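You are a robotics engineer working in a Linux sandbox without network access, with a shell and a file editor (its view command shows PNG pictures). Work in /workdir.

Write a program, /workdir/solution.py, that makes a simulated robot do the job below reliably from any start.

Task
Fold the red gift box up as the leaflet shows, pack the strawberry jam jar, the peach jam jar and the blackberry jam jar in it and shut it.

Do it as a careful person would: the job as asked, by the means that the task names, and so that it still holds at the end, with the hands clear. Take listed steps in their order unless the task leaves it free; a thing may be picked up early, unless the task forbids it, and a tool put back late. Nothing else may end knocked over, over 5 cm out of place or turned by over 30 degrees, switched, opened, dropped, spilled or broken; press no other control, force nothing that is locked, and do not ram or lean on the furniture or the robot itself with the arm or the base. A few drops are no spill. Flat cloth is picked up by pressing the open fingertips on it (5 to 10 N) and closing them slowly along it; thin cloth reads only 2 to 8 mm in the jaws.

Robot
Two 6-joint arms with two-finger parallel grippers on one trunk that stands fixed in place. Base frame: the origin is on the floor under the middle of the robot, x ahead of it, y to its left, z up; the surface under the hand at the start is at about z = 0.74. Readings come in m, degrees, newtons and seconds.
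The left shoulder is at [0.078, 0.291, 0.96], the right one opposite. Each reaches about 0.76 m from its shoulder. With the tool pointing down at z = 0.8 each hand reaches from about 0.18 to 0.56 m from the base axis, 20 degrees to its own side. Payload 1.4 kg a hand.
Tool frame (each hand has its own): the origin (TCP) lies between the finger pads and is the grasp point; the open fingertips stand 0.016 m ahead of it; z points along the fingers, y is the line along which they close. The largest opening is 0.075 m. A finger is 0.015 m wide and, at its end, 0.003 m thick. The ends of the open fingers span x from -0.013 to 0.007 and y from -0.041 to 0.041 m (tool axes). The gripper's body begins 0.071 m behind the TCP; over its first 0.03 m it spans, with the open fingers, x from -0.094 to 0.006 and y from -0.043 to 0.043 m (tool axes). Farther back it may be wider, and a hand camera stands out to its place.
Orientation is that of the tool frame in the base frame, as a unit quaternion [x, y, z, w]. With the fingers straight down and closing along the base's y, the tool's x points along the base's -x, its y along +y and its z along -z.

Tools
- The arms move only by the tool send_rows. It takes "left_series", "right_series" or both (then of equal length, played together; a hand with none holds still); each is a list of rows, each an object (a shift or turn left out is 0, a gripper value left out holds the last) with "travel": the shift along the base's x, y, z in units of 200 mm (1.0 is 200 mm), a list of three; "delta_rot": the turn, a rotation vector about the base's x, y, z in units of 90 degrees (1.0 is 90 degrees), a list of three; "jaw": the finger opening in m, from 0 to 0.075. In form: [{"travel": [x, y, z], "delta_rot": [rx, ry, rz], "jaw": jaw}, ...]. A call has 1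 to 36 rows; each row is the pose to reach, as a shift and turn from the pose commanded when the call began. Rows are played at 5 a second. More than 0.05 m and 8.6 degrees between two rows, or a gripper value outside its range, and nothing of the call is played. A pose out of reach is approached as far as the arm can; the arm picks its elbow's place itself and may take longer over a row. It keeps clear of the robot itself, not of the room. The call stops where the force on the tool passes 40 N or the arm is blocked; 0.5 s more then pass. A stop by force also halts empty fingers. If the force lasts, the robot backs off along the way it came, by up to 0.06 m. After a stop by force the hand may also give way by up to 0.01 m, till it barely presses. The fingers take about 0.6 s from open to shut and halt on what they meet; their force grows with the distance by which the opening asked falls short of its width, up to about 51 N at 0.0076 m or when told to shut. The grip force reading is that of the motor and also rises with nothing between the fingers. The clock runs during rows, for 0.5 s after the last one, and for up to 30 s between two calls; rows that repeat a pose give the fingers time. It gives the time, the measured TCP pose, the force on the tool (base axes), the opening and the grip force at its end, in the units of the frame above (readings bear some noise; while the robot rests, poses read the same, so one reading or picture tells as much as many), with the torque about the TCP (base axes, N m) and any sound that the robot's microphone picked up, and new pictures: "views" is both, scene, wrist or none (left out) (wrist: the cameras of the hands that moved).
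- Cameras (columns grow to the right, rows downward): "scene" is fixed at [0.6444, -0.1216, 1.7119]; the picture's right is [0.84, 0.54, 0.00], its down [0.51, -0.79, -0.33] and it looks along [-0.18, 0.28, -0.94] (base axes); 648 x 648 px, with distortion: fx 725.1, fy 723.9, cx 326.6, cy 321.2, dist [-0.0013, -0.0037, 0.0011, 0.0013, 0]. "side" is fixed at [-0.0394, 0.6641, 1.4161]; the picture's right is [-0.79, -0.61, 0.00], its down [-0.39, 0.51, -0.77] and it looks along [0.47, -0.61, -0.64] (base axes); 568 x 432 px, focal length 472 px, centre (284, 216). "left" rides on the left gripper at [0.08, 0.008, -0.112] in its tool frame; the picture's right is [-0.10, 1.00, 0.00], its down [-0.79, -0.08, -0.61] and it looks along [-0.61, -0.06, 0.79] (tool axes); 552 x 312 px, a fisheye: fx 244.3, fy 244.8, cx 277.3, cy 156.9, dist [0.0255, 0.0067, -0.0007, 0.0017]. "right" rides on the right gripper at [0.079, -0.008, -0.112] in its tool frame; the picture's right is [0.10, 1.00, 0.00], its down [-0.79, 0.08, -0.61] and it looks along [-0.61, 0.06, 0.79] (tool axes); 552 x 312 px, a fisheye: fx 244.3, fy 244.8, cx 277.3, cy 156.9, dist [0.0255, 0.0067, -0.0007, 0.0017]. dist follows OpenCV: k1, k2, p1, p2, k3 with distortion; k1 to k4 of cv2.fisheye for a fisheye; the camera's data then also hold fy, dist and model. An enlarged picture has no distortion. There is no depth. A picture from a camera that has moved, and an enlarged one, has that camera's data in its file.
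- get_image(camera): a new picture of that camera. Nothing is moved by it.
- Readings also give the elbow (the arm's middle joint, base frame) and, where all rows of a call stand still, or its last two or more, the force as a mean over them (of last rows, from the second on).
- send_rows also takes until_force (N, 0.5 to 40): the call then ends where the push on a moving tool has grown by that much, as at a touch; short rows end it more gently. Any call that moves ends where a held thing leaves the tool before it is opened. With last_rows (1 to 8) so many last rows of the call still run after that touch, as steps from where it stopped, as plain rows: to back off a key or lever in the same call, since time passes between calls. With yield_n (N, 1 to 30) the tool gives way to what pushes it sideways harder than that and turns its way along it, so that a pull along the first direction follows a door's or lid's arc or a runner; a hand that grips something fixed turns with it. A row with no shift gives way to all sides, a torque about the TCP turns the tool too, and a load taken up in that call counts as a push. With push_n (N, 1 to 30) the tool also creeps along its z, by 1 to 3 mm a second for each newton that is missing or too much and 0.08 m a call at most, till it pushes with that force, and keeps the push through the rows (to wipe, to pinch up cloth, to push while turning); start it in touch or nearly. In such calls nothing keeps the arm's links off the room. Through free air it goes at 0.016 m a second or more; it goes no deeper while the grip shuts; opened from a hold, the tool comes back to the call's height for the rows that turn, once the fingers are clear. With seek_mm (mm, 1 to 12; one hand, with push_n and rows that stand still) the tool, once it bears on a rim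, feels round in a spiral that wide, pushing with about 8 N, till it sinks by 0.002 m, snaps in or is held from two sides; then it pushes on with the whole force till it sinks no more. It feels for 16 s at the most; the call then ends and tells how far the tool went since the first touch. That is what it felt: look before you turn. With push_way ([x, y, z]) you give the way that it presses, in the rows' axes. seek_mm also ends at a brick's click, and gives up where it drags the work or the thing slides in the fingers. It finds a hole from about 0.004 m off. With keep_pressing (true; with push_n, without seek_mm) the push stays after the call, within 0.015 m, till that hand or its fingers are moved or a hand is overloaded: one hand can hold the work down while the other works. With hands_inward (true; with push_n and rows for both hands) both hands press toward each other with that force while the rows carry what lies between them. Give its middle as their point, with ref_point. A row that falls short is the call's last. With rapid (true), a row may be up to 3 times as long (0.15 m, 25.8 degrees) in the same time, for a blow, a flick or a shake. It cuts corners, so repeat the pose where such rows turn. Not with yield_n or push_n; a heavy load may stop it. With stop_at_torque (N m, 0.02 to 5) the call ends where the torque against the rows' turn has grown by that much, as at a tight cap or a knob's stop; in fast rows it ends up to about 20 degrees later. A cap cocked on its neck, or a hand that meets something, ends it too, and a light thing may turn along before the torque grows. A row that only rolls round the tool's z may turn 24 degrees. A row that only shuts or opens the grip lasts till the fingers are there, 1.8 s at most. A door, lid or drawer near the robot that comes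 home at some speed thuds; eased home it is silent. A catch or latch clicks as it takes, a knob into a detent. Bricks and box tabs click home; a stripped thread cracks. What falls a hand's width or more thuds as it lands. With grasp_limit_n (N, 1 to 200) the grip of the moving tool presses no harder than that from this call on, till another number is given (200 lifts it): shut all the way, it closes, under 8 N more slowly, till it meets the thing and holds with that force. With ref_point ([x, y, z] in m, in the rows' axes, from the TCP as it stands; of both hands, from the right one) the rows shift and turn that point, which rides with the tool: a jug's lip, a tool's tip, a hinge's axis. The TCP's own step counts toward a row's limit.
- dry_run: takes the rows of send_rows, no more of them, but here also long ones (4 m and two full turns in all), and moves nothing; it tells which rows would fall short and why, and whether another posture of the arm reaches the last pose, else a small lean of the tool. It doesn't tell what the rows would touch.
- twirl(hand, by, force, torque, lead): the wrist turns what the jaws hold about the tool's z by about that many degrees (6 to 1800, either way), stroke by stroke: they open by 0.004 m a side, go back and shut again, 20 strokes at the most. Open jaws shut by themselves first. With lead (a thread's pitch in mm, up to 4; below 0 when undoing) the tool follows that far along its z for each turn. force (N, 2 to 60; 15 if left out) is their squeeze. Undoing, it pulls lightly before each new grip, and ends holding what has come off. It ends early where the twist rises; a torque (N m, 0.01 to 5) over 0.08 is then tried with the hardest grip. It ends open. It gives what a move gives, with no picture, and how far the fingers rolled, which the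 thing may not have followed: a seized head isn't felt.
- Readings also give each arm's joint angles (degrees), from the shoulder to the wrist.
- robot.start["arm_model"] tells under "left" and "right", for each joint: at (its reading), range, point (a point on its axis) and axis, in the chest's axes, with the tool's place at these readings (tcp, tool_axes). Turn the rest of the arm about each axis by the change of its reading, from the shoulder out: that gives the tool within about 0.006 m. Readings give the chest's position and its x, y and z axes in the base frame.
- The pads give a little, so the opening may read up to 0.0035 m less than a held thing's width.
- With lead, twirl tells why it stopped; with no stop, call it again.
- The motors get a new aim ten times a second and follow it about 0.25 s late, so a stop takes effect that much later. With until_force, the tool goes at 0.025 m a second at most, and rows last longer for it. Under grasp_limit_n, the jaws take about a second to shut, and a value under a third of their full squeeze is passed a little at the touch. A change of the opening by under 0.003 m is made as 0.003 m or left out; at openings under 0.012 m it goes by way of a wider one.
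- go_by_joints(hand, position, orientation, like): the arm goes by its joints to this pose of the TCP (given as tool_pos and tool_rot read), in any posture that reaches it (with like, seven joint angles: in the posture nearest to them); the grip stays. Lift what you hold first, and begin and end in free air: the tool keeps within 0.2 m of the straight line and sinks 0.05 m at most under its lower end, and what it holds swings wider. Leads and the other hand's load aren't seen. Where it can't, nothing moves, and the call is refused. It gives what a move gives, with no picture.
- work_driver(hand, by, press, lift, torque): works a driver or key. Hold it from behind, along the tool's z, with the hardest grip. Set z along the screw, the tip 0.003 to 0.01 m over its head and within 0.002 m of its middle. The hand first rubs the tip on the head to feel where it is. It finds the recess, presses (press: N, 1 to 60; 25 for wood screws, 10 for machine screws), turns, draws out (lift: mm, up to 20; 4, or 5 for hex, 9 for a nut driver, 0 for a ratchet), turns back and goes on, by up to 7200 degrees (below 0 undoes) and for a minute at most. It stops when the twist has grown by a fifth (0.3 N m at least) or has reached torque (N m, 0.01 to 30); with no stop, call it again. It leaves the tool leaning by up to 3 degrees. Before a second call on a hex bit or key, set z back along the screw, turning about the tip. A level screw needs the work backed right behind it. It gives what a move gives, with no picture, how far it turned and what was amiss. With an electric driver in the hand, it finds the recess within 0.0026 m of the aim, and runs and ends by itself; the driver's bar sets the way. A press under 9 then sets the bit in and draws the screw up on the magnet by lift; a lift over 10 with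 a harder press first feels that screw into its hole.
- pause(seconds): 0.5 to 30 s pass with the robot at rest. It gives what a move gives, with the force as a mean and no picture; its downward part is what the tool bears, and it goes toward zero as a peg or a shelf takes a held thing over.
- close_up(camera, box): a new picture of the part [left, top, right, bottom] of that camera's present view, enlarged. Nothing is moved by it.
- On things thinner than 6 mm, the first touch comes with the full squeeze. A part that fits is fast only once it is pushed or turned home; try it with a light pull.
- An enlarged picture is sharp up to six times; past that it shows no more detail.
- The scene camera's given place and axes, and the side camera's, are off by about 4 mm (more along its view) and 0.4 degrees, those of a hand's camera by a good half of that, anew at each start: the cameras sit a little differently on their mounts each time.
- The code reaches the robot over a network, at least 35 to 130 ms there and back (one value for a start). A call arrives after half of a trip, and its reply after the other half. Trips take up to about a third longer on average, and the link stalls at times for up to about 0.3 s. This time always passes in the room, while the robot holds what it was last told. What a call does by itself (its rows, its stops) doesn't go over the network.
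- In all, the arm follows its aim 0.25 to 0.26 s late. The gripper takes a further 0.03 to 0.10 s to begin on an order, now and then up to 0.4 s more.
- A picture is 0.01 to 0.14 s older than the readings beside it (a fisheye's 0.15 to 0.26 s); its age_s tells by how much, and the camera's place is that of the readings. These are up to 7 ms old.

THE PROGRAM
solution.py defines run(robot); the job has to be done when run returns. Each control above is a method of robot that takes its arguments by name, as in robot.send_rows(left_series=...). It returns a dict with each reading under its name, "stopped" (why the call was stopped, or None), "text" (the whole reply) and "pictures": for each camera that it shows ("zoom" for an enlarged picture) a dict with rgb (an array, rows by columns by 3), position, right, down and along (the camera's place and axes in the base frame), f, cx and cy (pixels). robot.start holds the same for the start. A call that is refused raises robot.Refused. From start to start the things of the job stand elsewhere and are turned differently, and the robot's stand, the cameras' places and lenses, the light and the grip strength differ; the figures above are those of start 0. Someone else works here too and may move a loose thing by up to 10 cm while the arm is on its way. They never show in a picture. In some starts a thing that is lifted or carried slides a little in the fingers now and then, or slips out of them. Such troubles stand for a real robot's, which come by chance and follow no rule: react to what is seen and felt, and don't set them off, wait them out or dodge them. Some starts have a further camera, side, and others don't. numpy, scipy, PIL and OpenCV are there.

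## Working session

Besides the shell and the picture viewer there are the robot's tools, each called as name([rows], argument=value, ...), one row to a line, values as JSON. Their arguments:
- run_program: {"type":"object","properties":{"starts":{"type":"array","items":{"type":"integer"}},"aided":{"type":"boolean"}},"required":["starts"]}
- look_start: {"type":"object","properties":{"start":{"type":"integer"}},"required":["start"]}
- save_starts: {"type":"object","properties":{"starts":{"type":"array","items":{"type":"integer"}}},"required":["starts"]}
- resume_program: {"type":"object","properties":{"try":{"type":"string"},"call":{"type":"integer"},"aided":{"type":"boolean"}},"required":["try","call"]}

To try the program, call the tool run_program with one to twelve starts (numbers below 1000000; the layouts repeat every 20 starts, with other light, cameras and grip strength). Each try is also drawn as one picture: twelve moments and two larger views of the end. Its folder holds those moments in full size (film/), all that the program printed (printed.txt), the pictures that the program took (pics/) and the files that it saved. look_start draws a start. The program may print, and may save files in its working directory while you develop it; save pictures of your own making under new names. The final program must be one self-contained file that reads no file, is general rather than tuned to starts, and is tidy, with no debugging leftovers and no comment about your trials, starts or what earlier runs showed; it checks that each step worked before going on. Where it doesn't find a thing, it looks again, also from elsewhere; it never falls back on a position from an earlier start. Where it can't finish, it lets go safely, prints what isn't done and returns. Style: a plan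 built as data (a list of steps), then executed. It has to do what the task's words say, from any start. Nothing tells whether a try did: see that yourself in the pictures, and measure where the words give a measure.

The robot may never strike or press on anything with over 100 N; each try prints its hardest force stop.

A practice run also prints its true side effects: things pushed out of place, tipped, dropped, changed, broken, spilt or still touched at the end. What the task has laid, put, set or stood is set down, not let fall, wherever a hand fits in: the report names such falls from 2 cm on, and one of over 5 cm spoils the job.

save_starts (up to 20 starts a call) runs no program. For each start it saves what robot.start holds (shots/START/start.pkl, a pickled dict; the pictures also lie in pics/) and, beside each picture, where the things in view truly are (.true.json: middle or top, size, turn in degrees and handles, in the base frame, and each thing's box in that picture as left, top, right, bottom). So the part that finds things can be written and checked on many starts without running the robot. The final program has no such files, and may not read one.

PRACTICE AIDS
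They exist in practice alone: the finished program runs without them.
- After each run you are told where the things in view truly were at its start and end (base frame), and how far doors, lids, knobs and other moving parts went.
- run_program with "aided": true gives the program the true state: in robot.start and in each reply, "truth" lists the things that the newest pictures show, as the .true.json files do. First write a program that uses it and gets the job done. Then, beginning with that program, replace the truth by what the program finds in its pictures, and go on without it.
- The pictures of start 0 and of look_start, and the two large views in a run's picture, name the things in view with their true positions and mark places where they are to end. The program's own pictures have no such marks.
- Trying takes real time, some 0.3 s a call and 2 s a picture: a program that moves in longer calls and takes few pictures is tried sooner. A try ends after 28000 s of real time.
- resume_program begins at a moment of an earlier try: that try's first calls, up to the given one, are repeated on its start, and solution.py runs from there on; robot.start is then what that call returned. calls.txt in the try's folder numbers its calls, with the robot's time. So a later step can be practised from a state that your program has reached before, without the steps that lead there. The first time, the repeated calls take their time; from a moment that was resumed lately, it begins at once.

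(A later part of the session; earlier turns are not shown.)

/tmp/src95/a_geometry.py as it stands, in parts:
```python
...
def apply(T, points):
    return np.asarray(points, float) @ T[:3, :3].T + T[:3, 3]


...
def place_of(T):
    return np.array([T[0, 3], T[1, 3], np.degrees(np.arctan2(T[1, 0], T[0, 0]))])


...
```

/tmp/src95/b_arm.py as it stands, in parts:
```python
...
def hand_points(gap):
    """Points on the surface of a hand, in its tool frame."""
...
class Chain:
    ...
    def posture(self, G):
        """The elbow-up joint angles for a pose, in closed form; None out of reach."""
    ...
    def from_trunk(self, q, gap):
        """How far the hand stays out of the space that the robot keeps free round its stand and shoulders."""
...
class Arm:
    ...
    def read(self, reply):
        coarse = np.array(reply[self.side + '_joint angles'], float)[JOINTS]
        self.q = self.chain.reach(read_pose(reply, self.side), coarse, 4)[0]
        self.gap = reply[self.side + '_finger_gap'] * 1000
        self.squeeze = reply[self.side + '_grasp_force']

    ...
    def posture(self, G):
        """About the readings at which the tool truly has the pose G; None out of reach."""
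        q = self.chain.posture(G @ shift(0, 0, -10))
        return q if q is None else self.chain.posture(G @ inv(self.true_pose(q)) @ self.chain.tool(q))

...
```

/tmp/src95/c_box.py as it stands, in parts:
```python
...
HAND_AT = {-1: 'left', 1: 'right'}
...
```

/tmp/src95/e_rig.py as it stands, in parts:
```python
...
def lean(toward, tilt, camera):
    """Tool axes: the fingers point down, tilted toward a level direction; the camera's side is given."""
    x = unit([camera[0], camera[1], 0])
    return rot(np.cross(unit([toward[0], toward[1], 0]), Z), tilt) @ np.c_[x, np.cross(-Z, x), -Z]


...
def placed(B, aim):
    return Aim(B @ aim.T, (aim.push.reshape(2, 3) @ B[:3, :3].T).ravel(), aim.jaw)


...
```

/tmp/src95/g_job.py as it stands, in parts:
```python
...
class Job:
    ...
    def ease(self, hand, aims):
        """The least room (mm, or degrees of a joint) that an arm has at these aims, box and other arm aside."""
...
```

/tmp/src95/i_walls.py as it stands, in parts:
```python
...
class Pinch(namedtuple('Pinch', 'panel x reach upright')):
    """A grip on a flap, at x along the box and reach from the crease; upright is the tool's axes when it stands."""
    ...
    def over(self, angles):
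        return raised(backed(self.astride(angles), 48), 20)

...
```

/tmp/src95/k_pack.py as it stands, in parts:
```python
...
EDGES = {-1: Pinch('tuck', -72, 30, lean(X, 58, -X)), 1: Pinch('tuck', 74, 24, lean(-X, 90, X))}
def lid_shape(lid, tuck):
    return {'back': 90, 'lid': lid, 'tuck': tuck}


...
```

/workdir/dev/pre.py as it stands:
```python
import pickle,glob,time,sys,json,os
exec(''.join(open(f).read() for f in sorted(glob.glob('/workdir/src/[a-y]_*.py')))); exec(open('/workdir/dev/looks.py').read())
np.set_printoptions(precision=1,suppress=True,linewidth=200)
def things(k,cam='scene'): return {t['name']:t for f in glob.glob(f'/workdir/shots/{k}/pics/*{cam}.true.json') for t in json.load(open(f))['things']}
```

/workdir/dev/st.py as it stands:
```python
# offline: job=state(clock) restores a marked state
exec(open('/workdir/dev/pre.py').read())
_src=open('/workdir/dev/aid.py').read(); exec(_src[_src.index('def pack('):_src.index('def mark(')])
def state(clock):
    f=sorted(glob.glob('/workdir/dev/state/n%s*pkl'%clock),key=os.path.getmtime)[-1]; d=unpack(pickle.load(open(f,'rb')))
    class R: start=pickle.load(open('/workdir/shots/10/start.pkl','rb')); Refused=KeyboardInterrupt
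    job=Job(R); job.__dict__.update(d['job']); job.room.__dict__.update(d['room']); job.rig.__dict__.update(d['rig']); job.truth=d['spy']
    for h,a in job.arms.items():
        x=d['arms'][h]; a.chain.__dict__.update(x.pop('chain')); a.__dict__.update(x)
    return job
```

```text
truly, at the start (base frame, m): red gift box middle [0.367, 0.307, 0.741], turned -71.0 degrees; strawberry jam jar middle [0.284, -0.089, 0.761], turned -83.0 degrees; red gift box inside top [0.371, 0.308, 0.743], turned -71.0 degrees; peach jam jar middle [0.358, -0.079, 0.761], turned -83.0 degrees; blackberry jam jar middle [0.432, -0.069, 0.761], turned -83.0 degrees; red gift box front wall middle [0.296, 0.282, 0.741], turned to 0.0 degrees (shut 90.0, open 0.0); red gift box right front ear middle [0.333, 0.181, 0.741], turned to -0.0 degrees (shut 90.0, open 0.0); red gift box right outer wall middle [0.407, 0.194, 0.741], turned to -0.0 degrees (shut 90.0, open 0.0); red gift box right wall top middle [0.418, 0.163, 0.741], turned to -0.0 degrees (shut 90.0, open 0.0); red gift box back wall middle [0.438, 0.332, 0.741], turned to -0.0 degrees (shut 90.0, open 0.0); red gift box right back ear middle [0.473, 0.23, 0.741], turned to 0.0 degrees (shut 90.0, open 0.0); red gift box right inner wall middle [0.428, 0.134, 0.741], turned to -0.0 degrees (shut 90.0, open 0.0); red gift box left front ear middle [0.261, 0.383, 0.741], turned to -0.0 degrees (shut 90.0, open 0.0); red gift box left outer wall middle [0.327, 0.42, 0.741], turned to -0.0 degrees (shut 90.0, open 0.0); red gift box left back ear middle [0.401, 0.433, 0.741], turned to 0.0 degrees (shut 90.0, open 0.0); red gift box lid middle [0.508, 0.357, 0.741], turned to -0.0 degrees (shut 90.0, open 0.0)
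truly, at the end (base frame, m): red gift box middle [0.59, 0.191, 0.741], turned -42.0 degrees; strawberry jam jar middle [0.623, 0.153, 0.76], turned -9.0 degrees; red gift box inside top [0.593, 0.193, 0.743], turned -42.0 degrees; blackberry jam jar middle [0.545, 0.227, 0.76], turned -19.0 degrees; red gift box left wall top middle [0.525, 0.25, 0.8], turned to 81.6 degrees (shut 90.0, open 0.0)
truly, parts that move: red gift box front wall turns from 90 (shut) to 0 (open) degrees: 0 at the start, 0 to 151.5 on the way, 90.6 at the end; red gift box right front ear turns from 90 (shut) to 0 (open) degrees: -0 at the start, -34.3 to 172 on the way, 89.4 at the end; red gift box right outer wall turns from 90 (shut) to 0 (open) degrees: -0 at the start, -0.1 to 90.6 on the way, 89.6 at the end; red gift box right wall top turns from 90 (shut) to 0 (open) degrees: -0 at the start, -1.1 to 99.4 on the way, 83 at the end; red gift box back wall turns from 90 (shut) to 0 (open) degrees: -0 at the start, -0.1 to 138.9 on the way, 89.9 at the end; red gift box right back ear turns from 90 (shut) to 0 (open) degrees: 0 at the start, -5.2 to 165 on the way, 89.4 at the end; red gift box right inner wall turns from 90 (shut) to 0 (open) degrees: -0 at the start, -0 to 110.1 on the way, 96.2 at the end; red gift box left front ear turns from 90 (shut) to 0 (open) degrees: -0 at the start, -34.3 to 172 on the way, 89.4 at the end
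Could not tuck the lid in: out of the right arm's reach.
Could not move the box to where the hands can work on it: the left fingers shut to 0.0 mm.
Could not move the box to where the hands can work on it: the left fingers shut to 0.0 mm.
Could not move the box to where the hands can work on it: the left fingers shut to 0.0 mm.
Could not move the box to where the hands can work on it: the left fingers shut to 0.0 mm.
Could not move the box to where the hands can work on it: the left fingers shut to 0.0 mm.
Not done: tuck the lid in.

start 222: the program ran to its end; ended at 1124 s after 599 calls; force stops 0; side effects: none; picture: runs/095_start222/film.png
truly, at the start (base frame, m): red gift box middle [0.44, 0.172, 0.741], turned -67.0 degrees; strawberry jam jar middle [0.418, -0.182, 0.761], turned -86.0 degrees; red gift box inside top [0.444, 0.174, 0.743], turned -67.0 degrees; peach jam jar middle [0.493, -0.178, 0.761], turned -86.0 degrees; blackberry jam jar middle [0.568, -0.173, 0.761], turned -86.0 degrees; red gift box front wall middle [0.371, 0.143, 0.741], turned to 0.0 degrees (shut 90.0, open 0.0); red gift box left front ear middle [0.33, 0.243, 0.741], turned to -0.0 degrees (shut 90.0, open 0.0); red gift box left outer wall middle [0.393, 0.283, 0.741], turned to -0.0 degrees (shut 90.0, open 0.0); red gift box right front ear middle [0.414, 0.045, 0.741], turned to -0.0 degrees (shut 90.0, open 0.0); red gift box left wall top middle [0.381, 0.313, 0.741], turned to -0.0 degrees (shut 90.0, open 0.0); red gift box back wall middle [0.51, 0.202, 0.741], turned to -0.0 degrees (shut 90.0, open 0.0); red gift box right outer wall middle [0.487, 0.062, 0.741], turned to -0.0 degrees (shut 90.0, open 0.0); red gift box left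 back ear middle [0.466, 0.3, 0.741], turned to 0.0 degrees (shut 90.0, open 0.0); red gift box left inner wall middle [0.368, 0.342, 0.741], turned to -0.0 degrees (shut 90.0, open 0.0); red gift box right wall top middle [0.5, 0.032, 0.741], turned to -0.0 degrees (shut 90.0, open 0.0); red gift box right back ear middle [0.55, 0.102, 0.741], turned to 0.0 degrees (shut 90.0, open 0.0)
truly, at the end (base frame, m): red gift box middle [0.416, 0.15, 0.741], turned -79.0 degrees; strawberry jam jar middle [0.426, 0.105, 0.76], turned -31.0 degrees; red gift box inside top [0.419, 0.151, 0.743], turned -79.0 degrees; peach jam jar middle [0.417, 0.152, 0.76], turned -29.0 degrees; blackberry jam jar middle [0.408, 0.196, 0.76], turned -30.0 degrees; red gift box left wall top middle [0.399, 0.236, 0.8], turned to 82.2 degrees (shut 90.0, open 0.0); red gift box left front ear middle [0.372, 0.231, 0.769], turned to 89.4 degrees (shut 90.0, open 0.0); red gift box left outer wall middle [0.398, 0.24, 0.771], turned to 89.6 degrees (shut 90.0, open 0.0); red gift box left inner wall middle [0.399, 0.233, 0.772], turned to 97.0 degrees (shut 90.0, open 0.0); red gift box left lid wing middle [0.402, 0.228, 0.776], turned to 92.4 degrees (shut 90.0, open 0.0); red gift box left back ear middle [0.424, 0.241, 0.768], turned to 89.4 degrees (shut 90.0, open 0.0)
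truly, parts that move: red gift box front wall turns from 90 (shut) to 0 (open) degrees: 0 at the start, -0.1 to 152.7 on the way, 89.1 at the end; red gift box left front ear turns from 90 (shut) to 0 (open) degrees: -0 at the start, -37.4 to 172 on the way, 89.4 at the end; red gift box left outer wall turns from 90 (shut) to 0 (open) degrees: -0 at the start, -0.5 to 90.7 on the way, 89.6 at the end; red gift box right front ear turns from 90 (shut) to 0 (open) degrees: -0 at the start, -37.4 to 172 on the way, 89.4 at the end; red gift box left wall top turns from 90 (shut) to 0 (open) degrees: -0 at the start, -1.8 to 98.9 on the way, 82.2 at the end; red gift box back wall turns from 90 (shut) to 0 (open) degrees: -0 at the start, -0.2 to 138.9 on the way, 91.3 at the end; red gift box right outer wall turns from 90 (shut) to 0 (open) degrees: -0 at the start, -0.1 to 90.5 on the way, 89.5 at the end; red gift box left back ear turns from 90 (shut) to 0 (open) degrees: 0 at the start, -1.2 to 166.9 on the way, 89.4 at the end
finished

start 223: the program ran to its end; ended at 985 s after 538 calls; force stops 0; side effects: none; picture: runs/095_start223/film.png
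truly, at the start (base frame, m): red gift box middle [0.404, 0.246, 0.741], turned -96.0 degrees; strawberry jam jar middle [0.33, -0.213, 0.761], turned -90.0 degrees; red gift box inside top [0.408, 0.246, 0.743], turned -96.0 degrees; peach jam jar middle [0.405, -0.214, 0.761], turned -90.0 degrees; blackberry jam jar middle [0.48, -0.215, 0.761], turned -90.0 degrees; red gift box front wall middle [0.329, 0.254, 0.741], turned to 0.0 degrees (shut 90.0, open 0.0); red gift box right front ear middle [0.319, 0.147, 0.741], turned to -0.0 degrees (shut 90.0, open 0.0); red gift box right outer wall middle [0.391, 0.127, 0.741], turned to -0.0 degrees (shut 90.0, open 0.0); red gift box right wall top middle [0.387, 0.095, 0.741], turned to -0.0 degrees (shut 90.0, open 0.0); red gift box right inner wall middle [0.384, 0.064, 0.741], turned to -0.0 degrees (shut 90.0, open 0.0); red gift box right back ear middle [0.466, 0.131, 0.741], turned to 0.0 degrees (shut 90.0, open 0.0); red gift box back wall middle [0.479, 0.238, 0.741], turned to -0.0 degrees (shut 90.0, open 0.0); red gift box left front ear middle [0.342, 0.361, 0.741], turned to -0.0 degrees (shut 90.0, open 0.0); red gift box left outer wall middle [0.417, 0.366, 0.741], turned to -0.0 degrees (shut 90.0, open 0.0); red gift box left back ear middle [0.489, 0.345, 0.741], turned to 0.0 degrees (shut 90.0, open 0.0); red gift box left wall top middle [0.42, 0.398, 0.741], turned to -0.0 degrees (shut 90.0, open 0.0)
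truly, at the end (base frame, m): red gift box middle [0.42, 0.148, 0.741], turned -80.0 degrees; strawberry jam jar middle [0.428, 0.102, 0.76], turned -37.0 degrees; peach jam jar middle [0.419, 0.147, 0.76], turned -35.0 degrees; blackberry jam jar middle [0.411, 0.193, 0.76], turned -36.0 degrees; red gift box left wall top middle [0.404, 0.234, 0.8], turned to 83.6 degrees (shut 90.0, open 0.0); red gift box left front ear middle [0.378, 0.23, 0.769], turned to 89.4 degrees (shut 90.0, open 0.0); red gift box left outer wall middle [0.404, 0.238, 0.771], turned to 89.5 degrees (shut 90.0, open 0.0); red gift box left inner wall middle [0.405, 0.231, 0.772], turned to 95.7 degrees (shut 90.0, open 0.0); red gift box left lid wing middle [0.407, 0.227, 0.776], turned to 90.2 degrees (shut 90.0, open 0.0); red gift box left back ear middle [0.43, 0.239, 0.768], turned to 89.4 degrees (shut 90.0, open 0.0); tasting jar tray middle [0.405, -0.214, 0.746], turned -90.0 degrees
truly, parts that move: red gift box front wall turns from 90 (shut) to 0 (open) degrees: 0 at the start, -0.1 to 152.5 on the way, 89.1 at the end; red gift box right front ear turns from 90 (shut) to 0 (open) degrees: -0 at the start, -38.8 to 172 on the way, 89.4 at the end; red gift box right outer wall turns from 90 (shut) to 0 (open) degrees: -0 at the start, -0.2 to 90.6 on the way, 89.6 at the end; red gift box right wall top turns from 90 (shut) to 0 (open) degrees: -0 at the start, -0.8 to 99.1 on the way, 81.2 at the end; red gift box right inner wall turns from 90 (shut) to 0 (open) degrees: -0 at the start, -0 to 112.9 on the way, 98 at the end; red gift box right back ear turns from 90 (shut) to 0 (open) degrees: 0 at the start, -4.5 to 166.3 on the way, 89.4 at the end; red gift box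 back wall turns from 90 (shut) to 0 (open) degrees: -0 at the start, -0.1 to 138.1 on the way, 91.3 at the end; red gift box left front ear turns from 90 (shut) to 0 (open) degrees: -0 at the start, -38.8 to 172 on the way, 89.4 at the end
finished
```

```bash
cd /workdir; grep "TROUBLE\|UNFIN" runs/095*/log.txt | cut -c1-200; awk '/^## 7/{s=1} s' runs/095_start221/log.txt | cut -c1-220 | head -90
```

```text
runs/095_start213/log.txt:UNFINISHED {'front': 78, 'tuck': 2}
runs/095_start215/log.txt:UNFINISHED {'front': 89, 'tuck': 15, 'back': 90, 'lid': 3, 'innerR': 96, 'innerL': 96, 'back earR': 90, 'front earR': 90, 'outerR': 90, 'topR': 84, 'back earL': 90, 'front ea
runs/095_start216/log.txt:UNFINISHED {'front': 91, 'tuck': 19, 'back': 88, 'lid': 4, 'innerR': 96, 'innerL': 96, 'back earR': 90, 'front earR': 90, 'outerR': 90, 'topR': 83, 'back earL': 90, 'front ea
runs/095_start216/log.txt:TROUBLE the box is not in sight fold_wing/approach/look/look/expect
runs/095_start216/log.txt:UNFINISHED {'front': 90, 'tuck': 20, 'back': 88, 'lid': 3, 'innerR': 96, 'innerL': 96, 'back earR': 90, 'front earR': 90, 'outerR': 90, 'topR': 82, 'back earL': 90, 'front ea
runs/095_start216/log.txt:TROUBLE the box is not in sight fold_wing/approach/look/look/expect
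runs/095_start216/log.txt:UNFINISHED {'front': 90, 'tuck': 20, 'back': 88, 'lid': 3, 'innerR': 96, 'innerL': 96, 'back earR': 90, 'front earR': 90, 'outerR': 90, 'topR': 82, 'back earL': 90, 'front ea
runs/095_start218/log.txt:UNFINISHED {'front': 77, 'tuck': 2}
runs/095_start219/log.txt:UNFINISHED {'front': 0}
runs/095_start221/log.txt:UNFINISHED {'front': 91, 'tuck': 57, 'back': 91, 'lid': 52, 'innerR': 97, 'innerL': 96, 'back earR': 90, 'front earR': 90, 'outerR': 91, 'topR': 86, 'back earL': 90, 'front e
runs/095_start221/log.txt:TROUBLE out of the right arm's reach shut_lid/bend_tuck/hold_tuck/take/approach/travel/solve
runs/095_start221/log.txt:UNFINISHED {'front': 91, 'tuck': 57, 'back': 91, 'lid': 52, 'innerR': 97, 'innerL': 96, 'back earR': 90, 'front earR': 90, 'outerR': 91, 'topR': 86, 'back earL': 90, 'front e
runs/095_start221/log.txt:TROUBLE the left fingers shut to 0.0 mm bring/take/pinch/expect
runs/095_start221/log.txt:UNFINISHED {'front': 91, 'tuck': 66, 'back': 92, 'lid': 59, 'innerR': 97, 'innerL': 96, 'back earR': 90, 'front earR': 90, 'outerR': 91, 'topR': 86, 'back earL': 90, 'front e
runs/095_start221/log.txt:TROUBLE the left fingers shut to 0.0 mm bring/take/pinch/expect
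runs/095_start221/log.txt:UNFINISHED {'front': 91, 'tuck': 73, 'back': 90, 'lid': 47, 'innerR': 97, 'innerL': 96, 'back earR': 90, 'front earR': 90, 'outerR': 91, 'topR': 86, 'back earL': 90, 'front e
runs/095_start221/log.txt:TROUBLE the left fingers shut to 0.0 mm bring/take/pinch/expect
runs/095_start221/log.txt:UNFINISHED {'front': 90, 'tuck': 73, 'back': 90, 'lid': 47, 'innerR': 97, 'innerL': 96, 'back earR': 90, 'front earR': 90, 'outerR': 91, 'topR': 86, 'back earL': 90, 'front e
runs/095_start221/log.txt:TROUBLE the left fingers shut to 0.0 mm bring/take/pinch/expect
runs/095_start221/log.txt:UNFINISHED {'front': 91, 'tuck': 73, 'back': 90, 'lid': 47, 'innerR': 97, 'innerL': 96, 'back earR': 90, 'front earR': 90, 'outerR': 91, 'topR': 86, 'back earL': 90, 'front e
runs/095_start221/log.txt:TROUBLE the left fingers shut to 0.0 mm bring/take/pinch/expect
runs/095_start221/log.txt:UNFINISHED {'front': 86, 'tuck': 73, 'back': 90, 'lid': 51, 'innerR': 97, 'innerL': 96, 'back earR': 90, 'front earR': 90, 'outerR': 90, 'topR': 86, 'back earL': 90, 'front e
runs/095_start222/log.txt:UNFINISHED {'front': 78, 'tuck': 1}
## 7 move the box to where the hands can work on it [388. 109. -89.]
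444 862s park/travel r(645,-183,225) e(2,-2,0) g47.5 box 0,2,1,0,0
445 869s approach/travel l(16,-50,101) e(1,0,-0) g29.8 box 0,2,1,0,0
448 872s bring/take l(21,-51,69) e(-1,-1,-1) g29.8 box 0,2,1,0,0
449 873s bring/take l(36,-50,37) e(-0,-1,-0) g29.8 box 0,2,1,0,0
450 876s take/pinch l(37,-48,37) e(1,1,-1) g2.7 S30
451 880s bring/carry l(37,-47,37) e(-2,-5,-0) g2.7 S30 box -52,28,9,1,1 straw(49,1,38)t1 peach(1,2,38)t1 black(-49,2,40)t1
452 882s let_go/release l(36,-44,36) e(-2,-2,-1) g27.7 black(-50,2,38)t0
453 883s bring/let_go l(15,-40,86) e(0,3,-2) g27.7
MARK  456 885.2
## 7 fold the right lid wing [414. 161. -81.]
457 888s approach/travel l(-100,31,213) e(-2,2,-1) g30.9
460 891s hold_tuck/take l(-88,33,187) e(1,1,-0) g30.9
461 893s hold_tuck/take l(-58,36,170) e(1,-2,0) g30.9
462 895s take/pinch l(-58,38,168) e(0,-0,-2) g2.3 S30 tuck=17
463 897s fold_wing/hold_tuck l(-58,38,168) e(-0,-0,-2) g2.1 S58
464 904s approach/travel r(156,87,127) e(2,1,-3) g47.5 peach(2,3,38)t0
467 907s action/fold_wing r(115,82,107) e(-1,-4,-1) g47.5
468 912s action/fold_wing r(61,38,102) e(8,-2,-4) g16.6 lid=3 wingR=148
469 913s action/fold_wing r(60,42,101) e(10,1,-5) g5.7 S12 wingR=172
470 917s fold_wing/let_go r(141,38,128) e(2,0,-3) g48.3 wingR=91
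MARK  473 918.6
## 7 fold the left lid wing [414. 161. -81.]
474 923s approach/travel r(105,32,192) e(-0,-0,0) g30.2
477 925s hold_tuck/take r(92,31,169) e(-1,-2,-3) g30.2
478 926s take/settle r(92,33,172) e(-1,0,2) g30.2
479 928s hold_tuck/take r(58,31,171) e(-0,-2,-1) g30.2
480 931s take/pinch r(57,34,171) e(-1,1,-1) g2.3 S31
481 932s fold_wing/hold_tuck r(57,34,172) e(-1,0,-0) g2.1 S58 tuck=16
482 934s let_go/release l(-58,37,167) e(-0,-0,-1) g2.1 S58
483 936s let_go/release l(-58,37,167) e(-0,-0,-1) g27.1
484 937s approach/let_go l(-105,33,195) e(-0,5,-2) g27.1
485 940s approach/travel l(-153,87,130) e(-0,-1,-1) g46.2
488 942s action/fold_wing l(-114,84,107) e(1,-4,-1) g46.2
489 946s action/fold_wing l(-55,38,103) e(-4,-3,-3) g17.2 lid=4 wingL=156 tuck=14
490 948s action/fold_wing l(-54,44,103) e(-5,2,-2) g6.9 S10 lid=1 wingL=172 tuck=16 peach(1,3,38)t0
491 952s fold_wing/let_go l(-139,40,130) e(-0,2,-0) g47.7 wingL=91
MARK  494 953.6
## 8 tuck the lid in [413. 161. -81.]
495 962s shut_lid/bend_tuck r(58,2,139) e(0,-4,-1) g2.1 S58 lid=13 tuck=94 peach(2,3,38)t0
496 965s approach/travel l(-6,30,176) e(1,-1,-0) g64.7 back=90
499 968s action/shut_lid l(6,22,141) e(0,-0,-2) g64.7
500 970s action/shut_lid l(5,12,136) e(-0,3,-1) g43.0 tuck=96 box 0,3,0,0,0
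501 972s shut_lid/let_go r(102,3,145) e(-0,2,-1) g14.1 lid=15 tuck=94 box 0,5,0,0,0 straw(48,1,38)t0 peach(0,2,38)t0
502 976s action/shut_lid l(3,2,103) e(-2,1,-2) g35.7 lid=30 tuck=132 box -0,2,1,0,0 straw(48,1,38)t0 peach(1,2,38)t0 black(-51,2,38)t0
503 979s action/shut_lid l(3,-13,80) e(-1,4,3) g40.9 lid=55 tuck=126 box -0,2,1,0,0
504 982s action/shut_lid l(3,-27,74) e(-2,7,-2) g56.3 front=91 lid=77 tuck=74 straw(48,1,38)t0 peach(1,2,38)t0
505 985s action/shut_lid l(4,-27,76) e(-1,6,2) g55.9 lid=84 tuck=60
506 987s action/shut_lid l(4,-13,72) e(-2,-0,3) g27.5 tuck=58 box -1,-7,1,0,0 straw(49,3,38)t0 peach(2,4,38)t0 black(-50,3,38)t0
507 990s shut_lid/press_home l(4,-14,68) e(-1,1,5) g27.7 lid=86 tuck=42 box -1,-7,1,0,0
508 994s stand_by/let_go l(5,-12,154) e(-0,3,-0) g27.7 lid=52 tuck=59 box -1,-7,1,0,0
509 997s stand_by/travel l(-212,22,151) e(0,0,1) g27.7 box -1,-7,1,0,0
UNFINISHED {'front': 91, 'tuck': 57, 'back': 91, 'lid': 52, 'innerR': 97, 'innerL': 96, 'back earR': 90, 'front earR': 90, 'outerR': 91, 'topR': 86, 'back earL': 90, 'front earL': 90, 'outerL': 90, 'topL': 84, 'wingR': 9
MARK  512 998.7
## 8 tuck the lid in [404. 159. -80.]
TROUBLE out of the right arm's reach shut_lid/bend_tuck/hold_tuck/take/approach/travel/solve
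UNFINISHED {'front': 91, 'tuck': 57, 'back': 91, 'lid': 52, 'innerR': 97, 'innerL': 96, 'back earR': 90, 'front earR': 90, 'outerR': 91, 'topR': 86, 'back earL': 90, 'front earL': 90, 'outerL': 90, 'topL': 84, 'wingR': 9
MARK  517 1001.0
## 8 move the box to where the hands can work on it [404. 159. -80.]
519 1015s park/travel r(653,-306,224) e(-0,-2,-0) g14.1
520 1019s approach/travel l(13,-54,102) e(0,-6,0) g30.7 lid=64 box 2,4,1,0,0 black(-51,2,38)t0
523 1021s bring/take l(18,-62,71) e(-2,-9,2) g30.7 lid=84 box 0,7,2,0,0 black(-51,2,38)t0
524 1022s take/settle l(18,-61,71) e(-2,-8,1) g30.7 box 0,7,2,0,0
525 1024s take/settle l(18,-61,70) e(-2,-8,1) g30.4 box 0,7,2,0,0
526 1024s take/settle l(18,-61,70) e(-2,-8,1) g30.7 box 0,7,2,0,0
527 1026s bring/take l(20,-63,64) e(-9,1,27) g30.2 lid=86 tuck=43 box 4,16,4,0,0 black(-51,1,38)t0
528 1029s take/pinch l(20,-49,64) e(-3,18,26) g0.0 r(4,0,2) tuck=41 box 9,19,5,0,0 black(-51,1,38)t0
TROUBLE the left fingers shut to 0.0 mm bring/take/pinch/expect
531 1031s recover/let_go l(3,-60,86) e(4,6,-1) g0.0 lid=61 tuck=66 box 9,20,5,0,0
UNFINISHED {'front': 91, 'tuck': 66, 'back': 92, 'lid': 59, 'innerR': 97, 'innerL': 96, 'back earR': 90, 'front earR': 90, 'outerR': 91, 'topR': 86, 'back earL': 90, 'front earL': 90, 'outerL': 90, 'topL': 84, 'wingR': 9
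MARK  534 1033.2
## 8 move the box to where the hands can work on it [426. 153. -76.]
535 1038s approach/travel l(11,-64,100) e(-1,-6,-1) g29.8 lid=55 tuck=75 box 1,13,2,0,0 black(-52,0,38)t0
538 1041s bring/take l(10,-71,67) e(-4,-8,-2) g29.8 lid=75 tuck=78 box 2,16,6,0,0 black(-52,1,38)t0
539 1042s take/settle l(11,-72,70) e(2,0,0) g29.8 lid=72 box 2,24,9,0,0 black(-53,-1,38)t0
540 1044s bring/take l(21,-78,41) e(1,-0,3) g29.8 lid=76 tuck=83 box 3,27,11,0,0 black(-53,0,38)t0
541 1047s take/pinch l(24,-76,39) e(4,2,2) g0.0 lid=62 tuck=80 box 3,27,11,0,0
TROUBLE the left fingers shut to 0.0 mm bring/take/pinch/expect
544 1049s recover/let_go l(4,-70,87) e(5,5,-0) g0.0 lid=47 tuck=74 box 2,28,10,0,0 black(-54,-0,38)t0
UNFINISHED {'front': 91, 'tuck': 73, 'back': 90, 'lid': 47, 'innerR': 97, 'innerL': 96, 'back earR': 90, 'front earR': 90, 'outerR': 91, 'topR': 86, 'back earL': 90, 'front earL': 90, 'outerL': 90, 'topL': 84, 'wingR': 9
MARK  547 1051.2
## 8 move the box to where the hands can work on it [463. 159. -66.]
548 1056s approach/travel l(13,-64,101) e(-3,-3,-0) g29.8 lid=51 tuck=80 box 0,14,2,0,0 peach(-0,-1,38)t0 black(-54,-1,38)t0
551 1059s approach/travel l(14,-61,104) e(0,-2,2) g30.0 box 0,12,4,0,0 black(-53,-1,38)t0
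554 1062s bring/take l(14,-70,72) e(-1,-3,2) g29.8 lid=69 tuck=83 box 0,18,6,0,0 black(-54,-2,38)t0
555 1063s take/settle l(13,-71,71) e(1,-1,2) g29.8 box 1,21,8,0,0 black(-54,-2,38)t0
556 1064s bring/take l(23,-78,39) e(-0,-1,1) g29.8 lid=77 box 2,25,9,0,0 black(-54,-3,38)t0
557 1067s take/pinch l(25,-76,39) e(4,1,1) g0.0 lid=61 tuck=80 box 2,25,10,0,0
TROUBLE the left fingers shut to 0.0 mm bring/take/pinch/expect
560 1069s recover/let_go l(5,-70,88) e(5,4,0) g0.0 lid=47 tuck=75 box 1,27,9,0,0 black(-55,-3,38)t0
```

```bash
cd /workdir; for f in runs/095_start*/log.txt runs/093_start20[0-5]/log.txt; do echo "== $f"; awk '/^## 8/{s=1} s&&/action\/shut_lid/{n++; if(n>=2&&n<=5)print}' $f | sed 's/ \(straw\|peach\|black\)([^)]*)t[0-9]*//g;s/action\/shut_lid//' | cut -c1-120; done
```

```text
== runs/095_start212/log.txt
531 999s  l(2,16,137) e(-2,3,-1) g43.4 tuck=97
534 1006s  l(2,0,103) e(-2,-1,-2) g36.1 lid=34 tuck=128 box 1,2,0,0,0
534 1006s  l(2,0,103) e(-2,-1,-2) g36.1 box 1,2,0,0,0
535 1009s  l(2,-15,80) e(-2,2,2) g39.8 lid=59 tuck=124 box 1,2,0,0,0
== runs/095_start213/log.txt
538 981s  l(3,10,133) e(-2,-0,-2) g44.3 tuck=94 box 0,-2,-0,0,0
541 988s  l(3,-2,102) e(-3,-7,-3) g35.2 lid=38 tuck=125
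541 988s  l(3,-2,102) e(-3,-7,-3) g35.2
542 991s  l(3,-17,75) e(-3,-4,-3) g38.9 lid=65 tuck=119
== runs/095_start214/log.txt
515 967s  l(2,11,135) e(-2,3,-0) g44.7 tuck=95
518 973s  l(1,-6,105) e(-1,-4,-0) g36.9 lid=39 tuck=118 box 3,5,1,0,0
518 973s  l(1,-6,105) e(-1,-4,-0) g36.9 box 3,5,1,0,0
519 977s  l(2,-21,77) e(0,1,-1) g41.1 lid=64 tuck=114 box 3,6,1,0,0
== runs/095_start215/log.txt
519 953s  l(4,15,137) e(-1,6,2) g44.3 tuck=95
521 958s  l(3,-10,104) e(-1,-5,-1) g36.7 lid=41 tuck=116 box 1,7,2,0,0
522 961s  l(3,-24,77) e(0,-1,-1) g40.0 lid=66 tuck=110 box 1,7,2,0,0
523 964s  l(2,-36,70) e(-2,6,-6) g56.2 lid=84 tuck=96 box -0,8,2,0,0
== runs/095_start216/log.txt
671 1211s  l(4,13,136) e(-1,4,-1) g43.4 tuck=96 box 0,2,-1,0,0
674 1217s  l(4,-3,102) e(-1,-3,-3) g36.7 lid=38 tuck=125 box -0,4,0,0,0
674 1217s  l(4,-3,102) e(-1,-3,-3) g36.7 box -0,4,0,0,0
675 1221s  l(4,-16,79) e(-0,3,1) g40.9 lid=59 tuck=122 box 1,4,0,0,0
== runs/095_start217/log.txt
515 988s  l(5,10,135) e(-1,3,-1) g44.7 tuck=92
518 994s  l(6,-7,105) e(-1,-6,0) g36.4 back=91 lid=38 tuck=118 box -2,4,1,0,0
518 994s  l(6,-7,105) e(-1,-6,0) g36.4 box -2,4,1,0,0
519 997s  l(6,-24,76) e(-1,-5,-2) g41.3 lid=66 tuck=109 box -2,4,1,0,0
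== runs/095_start218/log.txt
534 988s  l(2,12,136) e(-2,4,0) g43.8 tuck=95
537 994s  l(3,-3,101) e(-1,-3,-3) g36.7 lid=38 tuck=126 box 1,2,1,0,0
537 994s  l(3,-3,101) e(-1,-3,-3) g36.7 box 1,2,1,0,0
538 998s  l(3,-17,78) e(-1,1,-0) g41.9 lid=61 tuck=120 box 1,3,1,0,0
== runs/095_start219/log.txt
549 1077s  l(4,10,136) e(-1,3,0) g44.7 box -0,3,0,0,0
552 1083s  l(4,-10,106) e(-1,-6,1) g35.8 lid=40 tuck=116 box -0,7,1,0,0
552 1083s  l(4,-10,106) e(-1,-6,1) g35.8 box -0,7,1,0,0
553 1087s  l(4,-26,75) e(-1,-3,-2) g39.4 lid=69 tuck=108 box -0,7,1,0,0
== runs/095_start220/log.txt
526 999s  l(4,14,136) e(-2,3,-1) g44.2 tuck=96
528 1004s  l(4,-5,103) e(-2,-3,-2) g35.7 lid=38 tuck=123 box -1,5,1,0,0
529 1007s  l(3,-20,79) e(-2,1,1) g39.4 lid=62 tuck=118 box -1,6,1,0,0
530 1010s  l(2,-33,70) e(-3,6,-6) g56.8 lid=83 tuck=96 box -1,5,1,0,0
== runs/095_start221/log.txt
500 970s  l(5,12,136) e(-0,3,-1) g43.0 tuck=96 box 0,3,0,0,0
502 976s  l(3,2,103) e(-2,1,-2) g35.7 lid=30 tuck=132 box -0,2,1,0,0
503 979s  l(3,-13,80) e(-1,4,3) g40.9 lid=55 tuck=126 box -0,2,1,0,0
504 982s  l(3,-27,74) e(-2,7,-2) g56.3 front=91 lid=77 tuck=74
== runs/095_start222/log.txt
577 1077s  l(3,9,134) e(-2,5,-0) g45.0 tuck=92 box 0,2,-1,0,0
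580 1084s  l(2,-7,103) e(-2,-5,-2) g36.7 lid=39 tuck=119 box 1,5,1,0,0
580 1084s  l(2,-7,103) e(-2,-5,-2) g36.7 box 1,5,1,0,0
581 1087s  l(2,-20,78) e(-2,0,0) g38.9 lid=63 tuck=116 box 1,5,0,0,0
== runs/095_start223/log.txt
516 939s  l(2,12,136) e(-2,2,-0) g43.7 tuck=95
519 946s  l(3,-5,105) e(-1,-3,0) g36.5 lid=38 tuck=120 box 1,5,1,0,0
519 946s  l(3,-5,105) e(-1,-3,0) g36.5 box 1,5,1,0,0
520 949s  l(3,-20,77) e(-0,1,-0) g39.9 lid=64 tuck=117 box 2,6,1,0,0
== runs/093_start200/log.txt
495 957s  l(4,6,133) e(0,3,0) g46.7 tuck=95 box 1,3,-0,0,0
497 962s  l(4,-7,104) e(-0,-4,-1) g36.7 tuck=119 lid=40 box 1,6,1,0,0
498 966s  l(4,-21,78) e(-0,0,0) g39.0 tuck=116 lid=64 box 1,6,1,0,0
499 969s  l(3,-33,70) e(-3,4,-5) g57.4 tuck=96 lid=83 box -1,3,1,0,0
== runs/093_start201/log.txt
532 1007s  l(5,14,137) e(0,5,0) g43.8 tuck=95 box -0,2,0,0,0
534 1012s  l(4,-14,102) e(-1,-11,-3) g36.5 lid=46 tuck=109 box -0,6,1,0,0
535 1016s  l(4,-28,73) e(-0,-6,-4) g40.0 lid=71 tuck=104 box -0,7,1,0,0
536 1019s  l(-1,-34,69) e(-6,7,-6) g56.5 lid=83 tuck=96 box -0,6,1,0,0
== runs/093_start202/log.txt
== runs/093_start203/log.txt
526 1019s  l(5,14,136) e(-1,5,0) g43.7 tuck=95
529 1025s  l(4,-4,104) e(-1,-2,-0) g35.5 lid=37 tuck=123 box -0,5,1,0,0
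529 1025s  l(4,-4,104) e(-1,-2,-0) g35.5 box -0,5,1,0,0
530 1029s  l(4,-18,79) e(-0,1,1) g39.3 lid=62 tuck=119 box -0,5,1,0,0
== runs/093_start204/log.txt
532 972s  l(3,13,136) e(-1,4,1) g44.2 tuck=96
535 979s  l(2,-2,104) e(-1,-1,-1) g36.7 lid=35 tuck=125 box 2,5,1,0,0
535 979s  l(2,-2,104) e(-1,-1,-1) g36.7 box 2,5,1,0,0
536 982s  l(3,-17,80) e(-0,3,3) g39.1 lid=58 tuck=123 box 1,5,1,0,0
== runs/093_start205/log.txt
510 932s  l(4,14,136) e(-1,3,-0) g44.0 tuck=96 box 0,2,-1,0,0
512 938s  l(3,-2,106) e(-0,-0,1) g36.3 lid=34 tuck=125 box 2,4,-1,0,0
513 941s  l(4,-17,80) e(0,2,2) g40.0 lid=60 tuck=120 box 2,4,-1,0,0
514 944s  l(3,-30,70) e(-2,5,-5) g56.2 front=89 lid=82 tuck=96 box 0,2,-1,0,0
```

```bash
cd /workdir; cat > /tmp/t2.py <<'E'
exec(open('/workdir/dev/st.py').read())
job=state('998.7_'); arm=job.arms['right']
print(place_of(job.B), arm.chain.limits.T)
for shape in ((2,18),(10,98),(52,57),(30,57),(40,80)):
    A={**job.angles,**lid_shape(*shape)}
    for nm,aim in (('over',EDGES[1].over(A)),('aim',EDGES[1].aim(A))):
        a=placed(job.B,aim); q=arm.posture(a.T)
        print(shape,nm,q,round(job.ease('right',[a])),arm.chain.from_trunk(q,30).round())
A={**job.angles,**lid_shape(52,57)}
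for e in (1,-1):
  hand=HAND_AT[e]
  for tilt in (50,60,75,90,105,120):
    for cam in (1,-1):
        P=Pinch('tuck',74*e,24,lean(-e*X,tilt,cam*e*X))
        aims=[P.over(A),P.aim(A)]+[P.aim(lid_shape(*s)) for s in ((30,75),(10,98))]
        print(hand,tilt,cam,[round(job.ease(hand,[placed(job.B,a)])) for a in aims],[round(apply(a.T,hand_points(30))[:,2].min()) for a in aims])
E
python3 /tmp/t2.py
```

```text
[403.6 159.4 -79.9] [[-148.  -88.    2.  -88.    2. -118.]
 [ 173.  118.  175.   88.  178.  118.]]
(2, 18) over [ 24.4  42.6 106.3 -61.4  16.1 -21.5] 14 242.0
(2, 18) aim [ 30.2  47.7 102.2 -62.5  21.9 -21.4] 20 226.0
(10, 98) over [  26.3   52.1  119.3  -83.8   17.9 -109.6] 4 167.0
(10, 98) aim [  32.8   57.5  113.7  -83.7   24.4 -109.5] 4 156.0
(52, 57) over [  28.7   56.7  130.1  -99.2   20.4 -110.5] -11 111.0
(52, 57) aim [  36.    61.9  123.7  -98.1   27.6 -110.5] -10 102.0
(30, 57) over [ 27.6  46.6 128.5 -87.4  19.3 -88.5] 1 146.0
(30, 57) aim [ 34.6  52.2 122.9 -87.6  26.2 -88.5] 0 136.0
(40, 80) over [  27.8   57.   125.9  -95.3   19.5 -121.5] -7 127.0
(40, 80) aim [  34.8   62.2  119.6  -94.3   26.5 -121.5] -6 117.0
right 50 1 [-45, -35, -25, -22] [31, 21, 52, 56]
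right 50 -1 [-39, -30, -19, -15] [49, 39, 70, 75]
right 60 1 [-42, -33, -23, -19] [34, 22, 53, 57]
right 60 -1 [-31, -23, -13, -9] [53, 41, 73, 77]
right 75 1 [-32, -25, -16, -11] [42, 26, 56, 61]
right 75 -1 [-15, -10, -1, 4] [63, 47, 78, 83]
right 90 1 [-11, -10, -2, 4] [52, 32, 61, 67]
right 90 -1 [9, 9, 16, 19] [76, 56, 84, 92]
right 105 1 [-42, -26, -23, -37] [63, 39, 66, 73]
right 105 -1 [5, 8, 7, 7] [91, 67, 89, 100]
right 120 1 [-23, 0, -26, -99] [75, 47, 73, 81]
right 120 -1 [-99, -99, -99, -99] [100, 72, 93, 105]
left 50 1 [-83, -86, -75, -67] [31, 21, 52, 56]
left 50 -1 [-86, -71, -56, -50] [49, 39, 70, 75]
left 60 1 [-83, -83, -70, -62] [34, 22, 53, 57]
left 60 -1 [-87, -65, -49, -44] [53, 41, 73, 77]
left 75 1 [-23, -82, -65, -58] [42, 26, 56, 61]
left 75 -1 [-49, -67, -48, -42] [63, 47, 78, 83]
left 90 1 [-6, -1, -9, -16] [52, 32, 61, 67]
left 90 -1 [-25, -21, -28, -35] [76, 56, 84, 92]
left 105 1 [-11, -1, -11, -16] [63, 39, 66, 73]
left 105 -1 [-27, -17, -28, -33] [91, 67, 89, 100]
left 120 1 [-19, -8, -19, -23] [75, 47, 73, 81]
left 120 -1 [-34, -22, -35, -42] [100, 72, 93, 105]
```

```bash
cd /workdir; awk '/^## 6 stand the black/{s=1} s' runs/095_start216/log.txt | grep -v "^MARK" | cut -c1-200 | head -90
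```

```text
## 6 stand the blackberry jam jar in the box [387. 109. -89.]
503 959s approach/travel r(-41,-43,100) e(3,-2,-4) g40.6 S28 black(-45,-42,114)t7
   LOOK 505 [ 0.2 -0.4  0.6] 0.72 lid:1+6 calls 2
506 962s action/set_jar r(-49,-6,62) e(-1,1,1) g40.6 S28 black(-52,-6,78)t7
507 965s action/set_jar r(-45,1,25) e(-2,1,1) g40.6 S28 black(-49,1,40)t7
508 967s set_jar/drop_off r(-45,1,25) e(-2,0,1) g47.6 black(-49,2,38)t0
509 970s set_jar/drop_off r(-44,-39,103) e(-1,1,-0) g47.6
   LOOK 511 [ 0.2 -0.3  0.6] 0.73 lid:1+6 calls 2
   LID strawberry 75 fisheye None
   LID peach 75 fisheye [-0.9 -1.2  0.5]
   LID blackberry 75 fisheye [-0.6 -0.7  0.5]
## 7 move the box to where the hands can work on it [387. 109. -89.]
514 983s park/travel r(647,-166,224) e(0,-2,-0) g47.6
515 990s approach/travel l(17,-43,102) e(1,2,1) g30.2
   LOOK 517 [ 0.2 -0.5  0.5] 0.59 calls 2
518 992s bring/take l(21,-46,70) e(-1,1,1) g30.2
519 994s bring/take l(36,-47,38) e(-1,-0,0) g30.2
520 997s take/pinch l(36,-47,37) e(-1,1,-1) g2.8 S29
521 1001s bring/carry l(36,-46,36) e(-0,-4,-1) g2.8 S29 front=90 innerR=98 box -34,40,8,1,0 straw(47,-0,38)t0 peach(-1,0,38)t0 black(-48,0,38)t0
522 1002s let_go/release l(34,-44,36) e(-2,-2,-1) g27.7 box 2,0,-1,0,0
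523 1004s bring/let_go l(14,-40,86) e(1,2,-1) g27.7 box 2,0,-1,0,0
   LOOK 528 [-0.2 -1.   0.3] 0.61 lid:1+7 calls 5
## 7 fold the right lid wing [425. 143. -81.]
530 1010s approach/travel l(-100,29,213) e(-1,1,-0) g30.8
   LOOK 532 [-0.2 -1.5  0.5] 0.73 lid:1+7 calls 2
533 1012s hold_tuck/take l(-90,32,187) e(-1,1,0) g30.8
534 1014s hold_tuck/take l(-61,37,169) e(-2,-0,-0) g30.8
535 1016s take/pinch l(-59,39,169) e(-1,1,-0) g2.5 S29 box -1,2,-0,0,0
536 1018s fold_wing/hold_tuck l(-60,39,170) e(-2,2,0) g2.2 S56 box -1,2,-0,0,0
537 1024s approach/travel r(151,90,130) e(-4,-0,-0) g47.6
540 1026s action/fold_wing r(112,90,107) e(-2,-1,-0) g47.6
541 1031s action/fold_wing r(58,41,101) e(7,-3,-5) g16.8 wingR=150
542 1032s action/fold_wing r(57,45,101) e(7,0,-5) g6.7 S8 wingR=172 tuck=20
543 1036s fold_wing/let_go r(139,45,132) e(1,2,1) g47.9 wingR=89 straw(47,1,38)t0
549 1042s views_all_round/travel r(421,-161,253) e(-1,0,-0) g47.9
553 1048s views_all_round/travel r(647,-296,227) e(3,0,3) g47.9
   LOOK 556 [-0.1 -1.2  0.2] 0.51 calls 13
557 1050s let_go/release l(-61,40,169) e(-1,-0,-1) g2.2 S56
558 1052s let_go/release l(-60,40,170) e(-0,1,-0) g27.2
559 1053s recover/let_go l(-107,33,196) e(-1,3,-1) g27.2
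UNFINISHED {'front': 91, 'tuck': 19, 'back': 88, 'lid': 4, 'innerR': 96, 'innerL': 96, 'back earR': 90, 'front earR': 90, 'outerR': 90, 'topR': 83, 'back earL': 90, 'front earL': 90, 'outerL': 92, 'to
## 7 fold the right lid wing [425. 142. -81.]
563 1057s approach/travel l(-101,29,214) e(-1,0,1) g30.2
566 1059s hold_tuck/take l(-90,32,187) e(-1,1,0) g30.2
567 1061s hold_tuck/take l(-60,37,170) e(-1,-0,1) g30.2
568 1064s take/pinch l(-60,38,168) e(-2,0,-1) g2.5 S30
569 1065s fold_wing/hold_tuck l(-61,39,169) e(-2,1,-0) g2.2 S56 peach(-1,1,38)t0
570 1072s approach/travel r(133,41,128) e(-3,-0,-0) g47.9
576 1078s views_all_round/travel r(421,-161,253) e(-1,0,-0) g47.9
580 1085s views_all_round/travel r(646,-297,226) e(2,-0,2) g47.9
   LOOK 583 [ 0.2 -0.7  0. ] 0.51 calls 13
TROUBLE the box is not in sight fold_wing/approach/look/look/expect
586 1087s let_go/release l(-61,39,168) e(-0,-0,-1) g2.2 S56 black(-48,3,38)t0
587 1088s let_go/release l(-61,39,168) e(-1,0,-1) g27.2
588 1090s recover/let_go l(-108,33,195) e(-1,4,-1) g27.2
UNFINISHED {'front': 90, 'tuck': 20, 'back': 88, 'lid': 3, 'innerR': 96, 'innerL': 96, 'back earR': 90, 'front earR': 90, 'outerR': 90, 'topR': 82, 'back earL': 90, 'front earL': 90, 'outerL': 91, 'to
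## 7 fold the right lid wing [426. 142. -81.]
592 1093s approach/travel l(-102,30,213) e(-2,1,-0) g30.2
595 1096s hold_tuck/take l(-90,32,187) e(-2,1,0) g30.2
596 1097s hold_tuck/take l(-59,37,170) e(-1,-1,0) g30.2
597 1100s take/pinch l(-59,39,168) e(-1,1,-1) g2.2 S30
598 1102s fold_wing/hold_tuck l(-59,39,169) e(-1,1,-1) g2.2 S56
599 1108s approach/travel r(133,44,131) e(-3,3,2) g47.9
605 1114s views_all_round/travel r(421,-161,253) e(-1,0,-1) g47.9
609 1121s views_all_round/travel r(646,-296,226) e(2,1,2) g47.9
   LOOK 612 [ 0.3 -0.2 -0.3] 0.50 calls 13
TROUBLE the box is not in sight fold_wing/approach/look/look/expect
615 1123s let_go/release l(-59,39,168) e(-0,-0,-1) g2.2 S56
616 1124s let_go/release l(-59,39,168) e(-0,-0,-1) g27.2
617 1126s recover/let_go l(-107,32,195) e(-1,3,-1) g27.2
UNFINISHED {'front': 90, 'tuck': 20, 'back': 88, 'lid': 3, 'innerR': 96, 'innerL': 96, 'back earR': 90, 'front earR': 90, 'outerR': 90, 'topR': 82, 'back earL': 90, 'front earL': 90, 'outerL': 91, 'to
## 7 fold the right lid wing [426. 142. -82.]
621 1129s approach/travel l(-100,29,213) e(-1,-0,0) g30.2
624 1131s hold_tuck/take l(-90,32,187) e(-2,1,0) g30.2
625 1133s hold_tuck/take l(-60,37,170) e(-2,-1,0) g30.2
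626 1135s take/pinch l(-60,38,168) e(-2,0,-1) g2.5 S30
627 1137s fold_wing/hold_tuck l(-60,39,169) e(-2,1,-1) g2.2 S56
628 1143s approach/travel r(134,44,128) e(-2,-0,-0) g47.9
   LOOK 630 [0.5 0.3 0.6] 0.58 calls 2
631 1145s action/fold_wing r(96,41,105) e(-0,-2,-1) g47.9
632 1148s action/fold_wing r(55,41,104) e(3,-2,-2) g17.1 wingR=153
633 1149s action/fold_wing r(54,45,104) e(4,2,-2) g9.2 S10 back=90 wingR=168 lid=-1 tuck=22 black(-48,2,38)t0
634 1153s fold_wing/let_go r(140,44,131) e(1,3,0) g48.4 wingR=92
   LOOK 636 [ 0.6 -0.3  0.2] 0.61 calls 2
## 7 fold the left lid wing [426. 142. -81.]
638 1159s approach/travel r(104,38,190) e(-1,-1,-2) g30.5
   LOOK 640 [-0.2 -0.1  0.1] 0.59 calls 2
641 1161s hold_tuck/take r(93,38,171) e(-0,-1,-1) g30.5
642 1163s hold_tuck/take r(58,38,171) e(1,-1,-1) g30.5
643 1166s take/pinch r(58,40,170) e(0,1,-2) g2.5 S30
```

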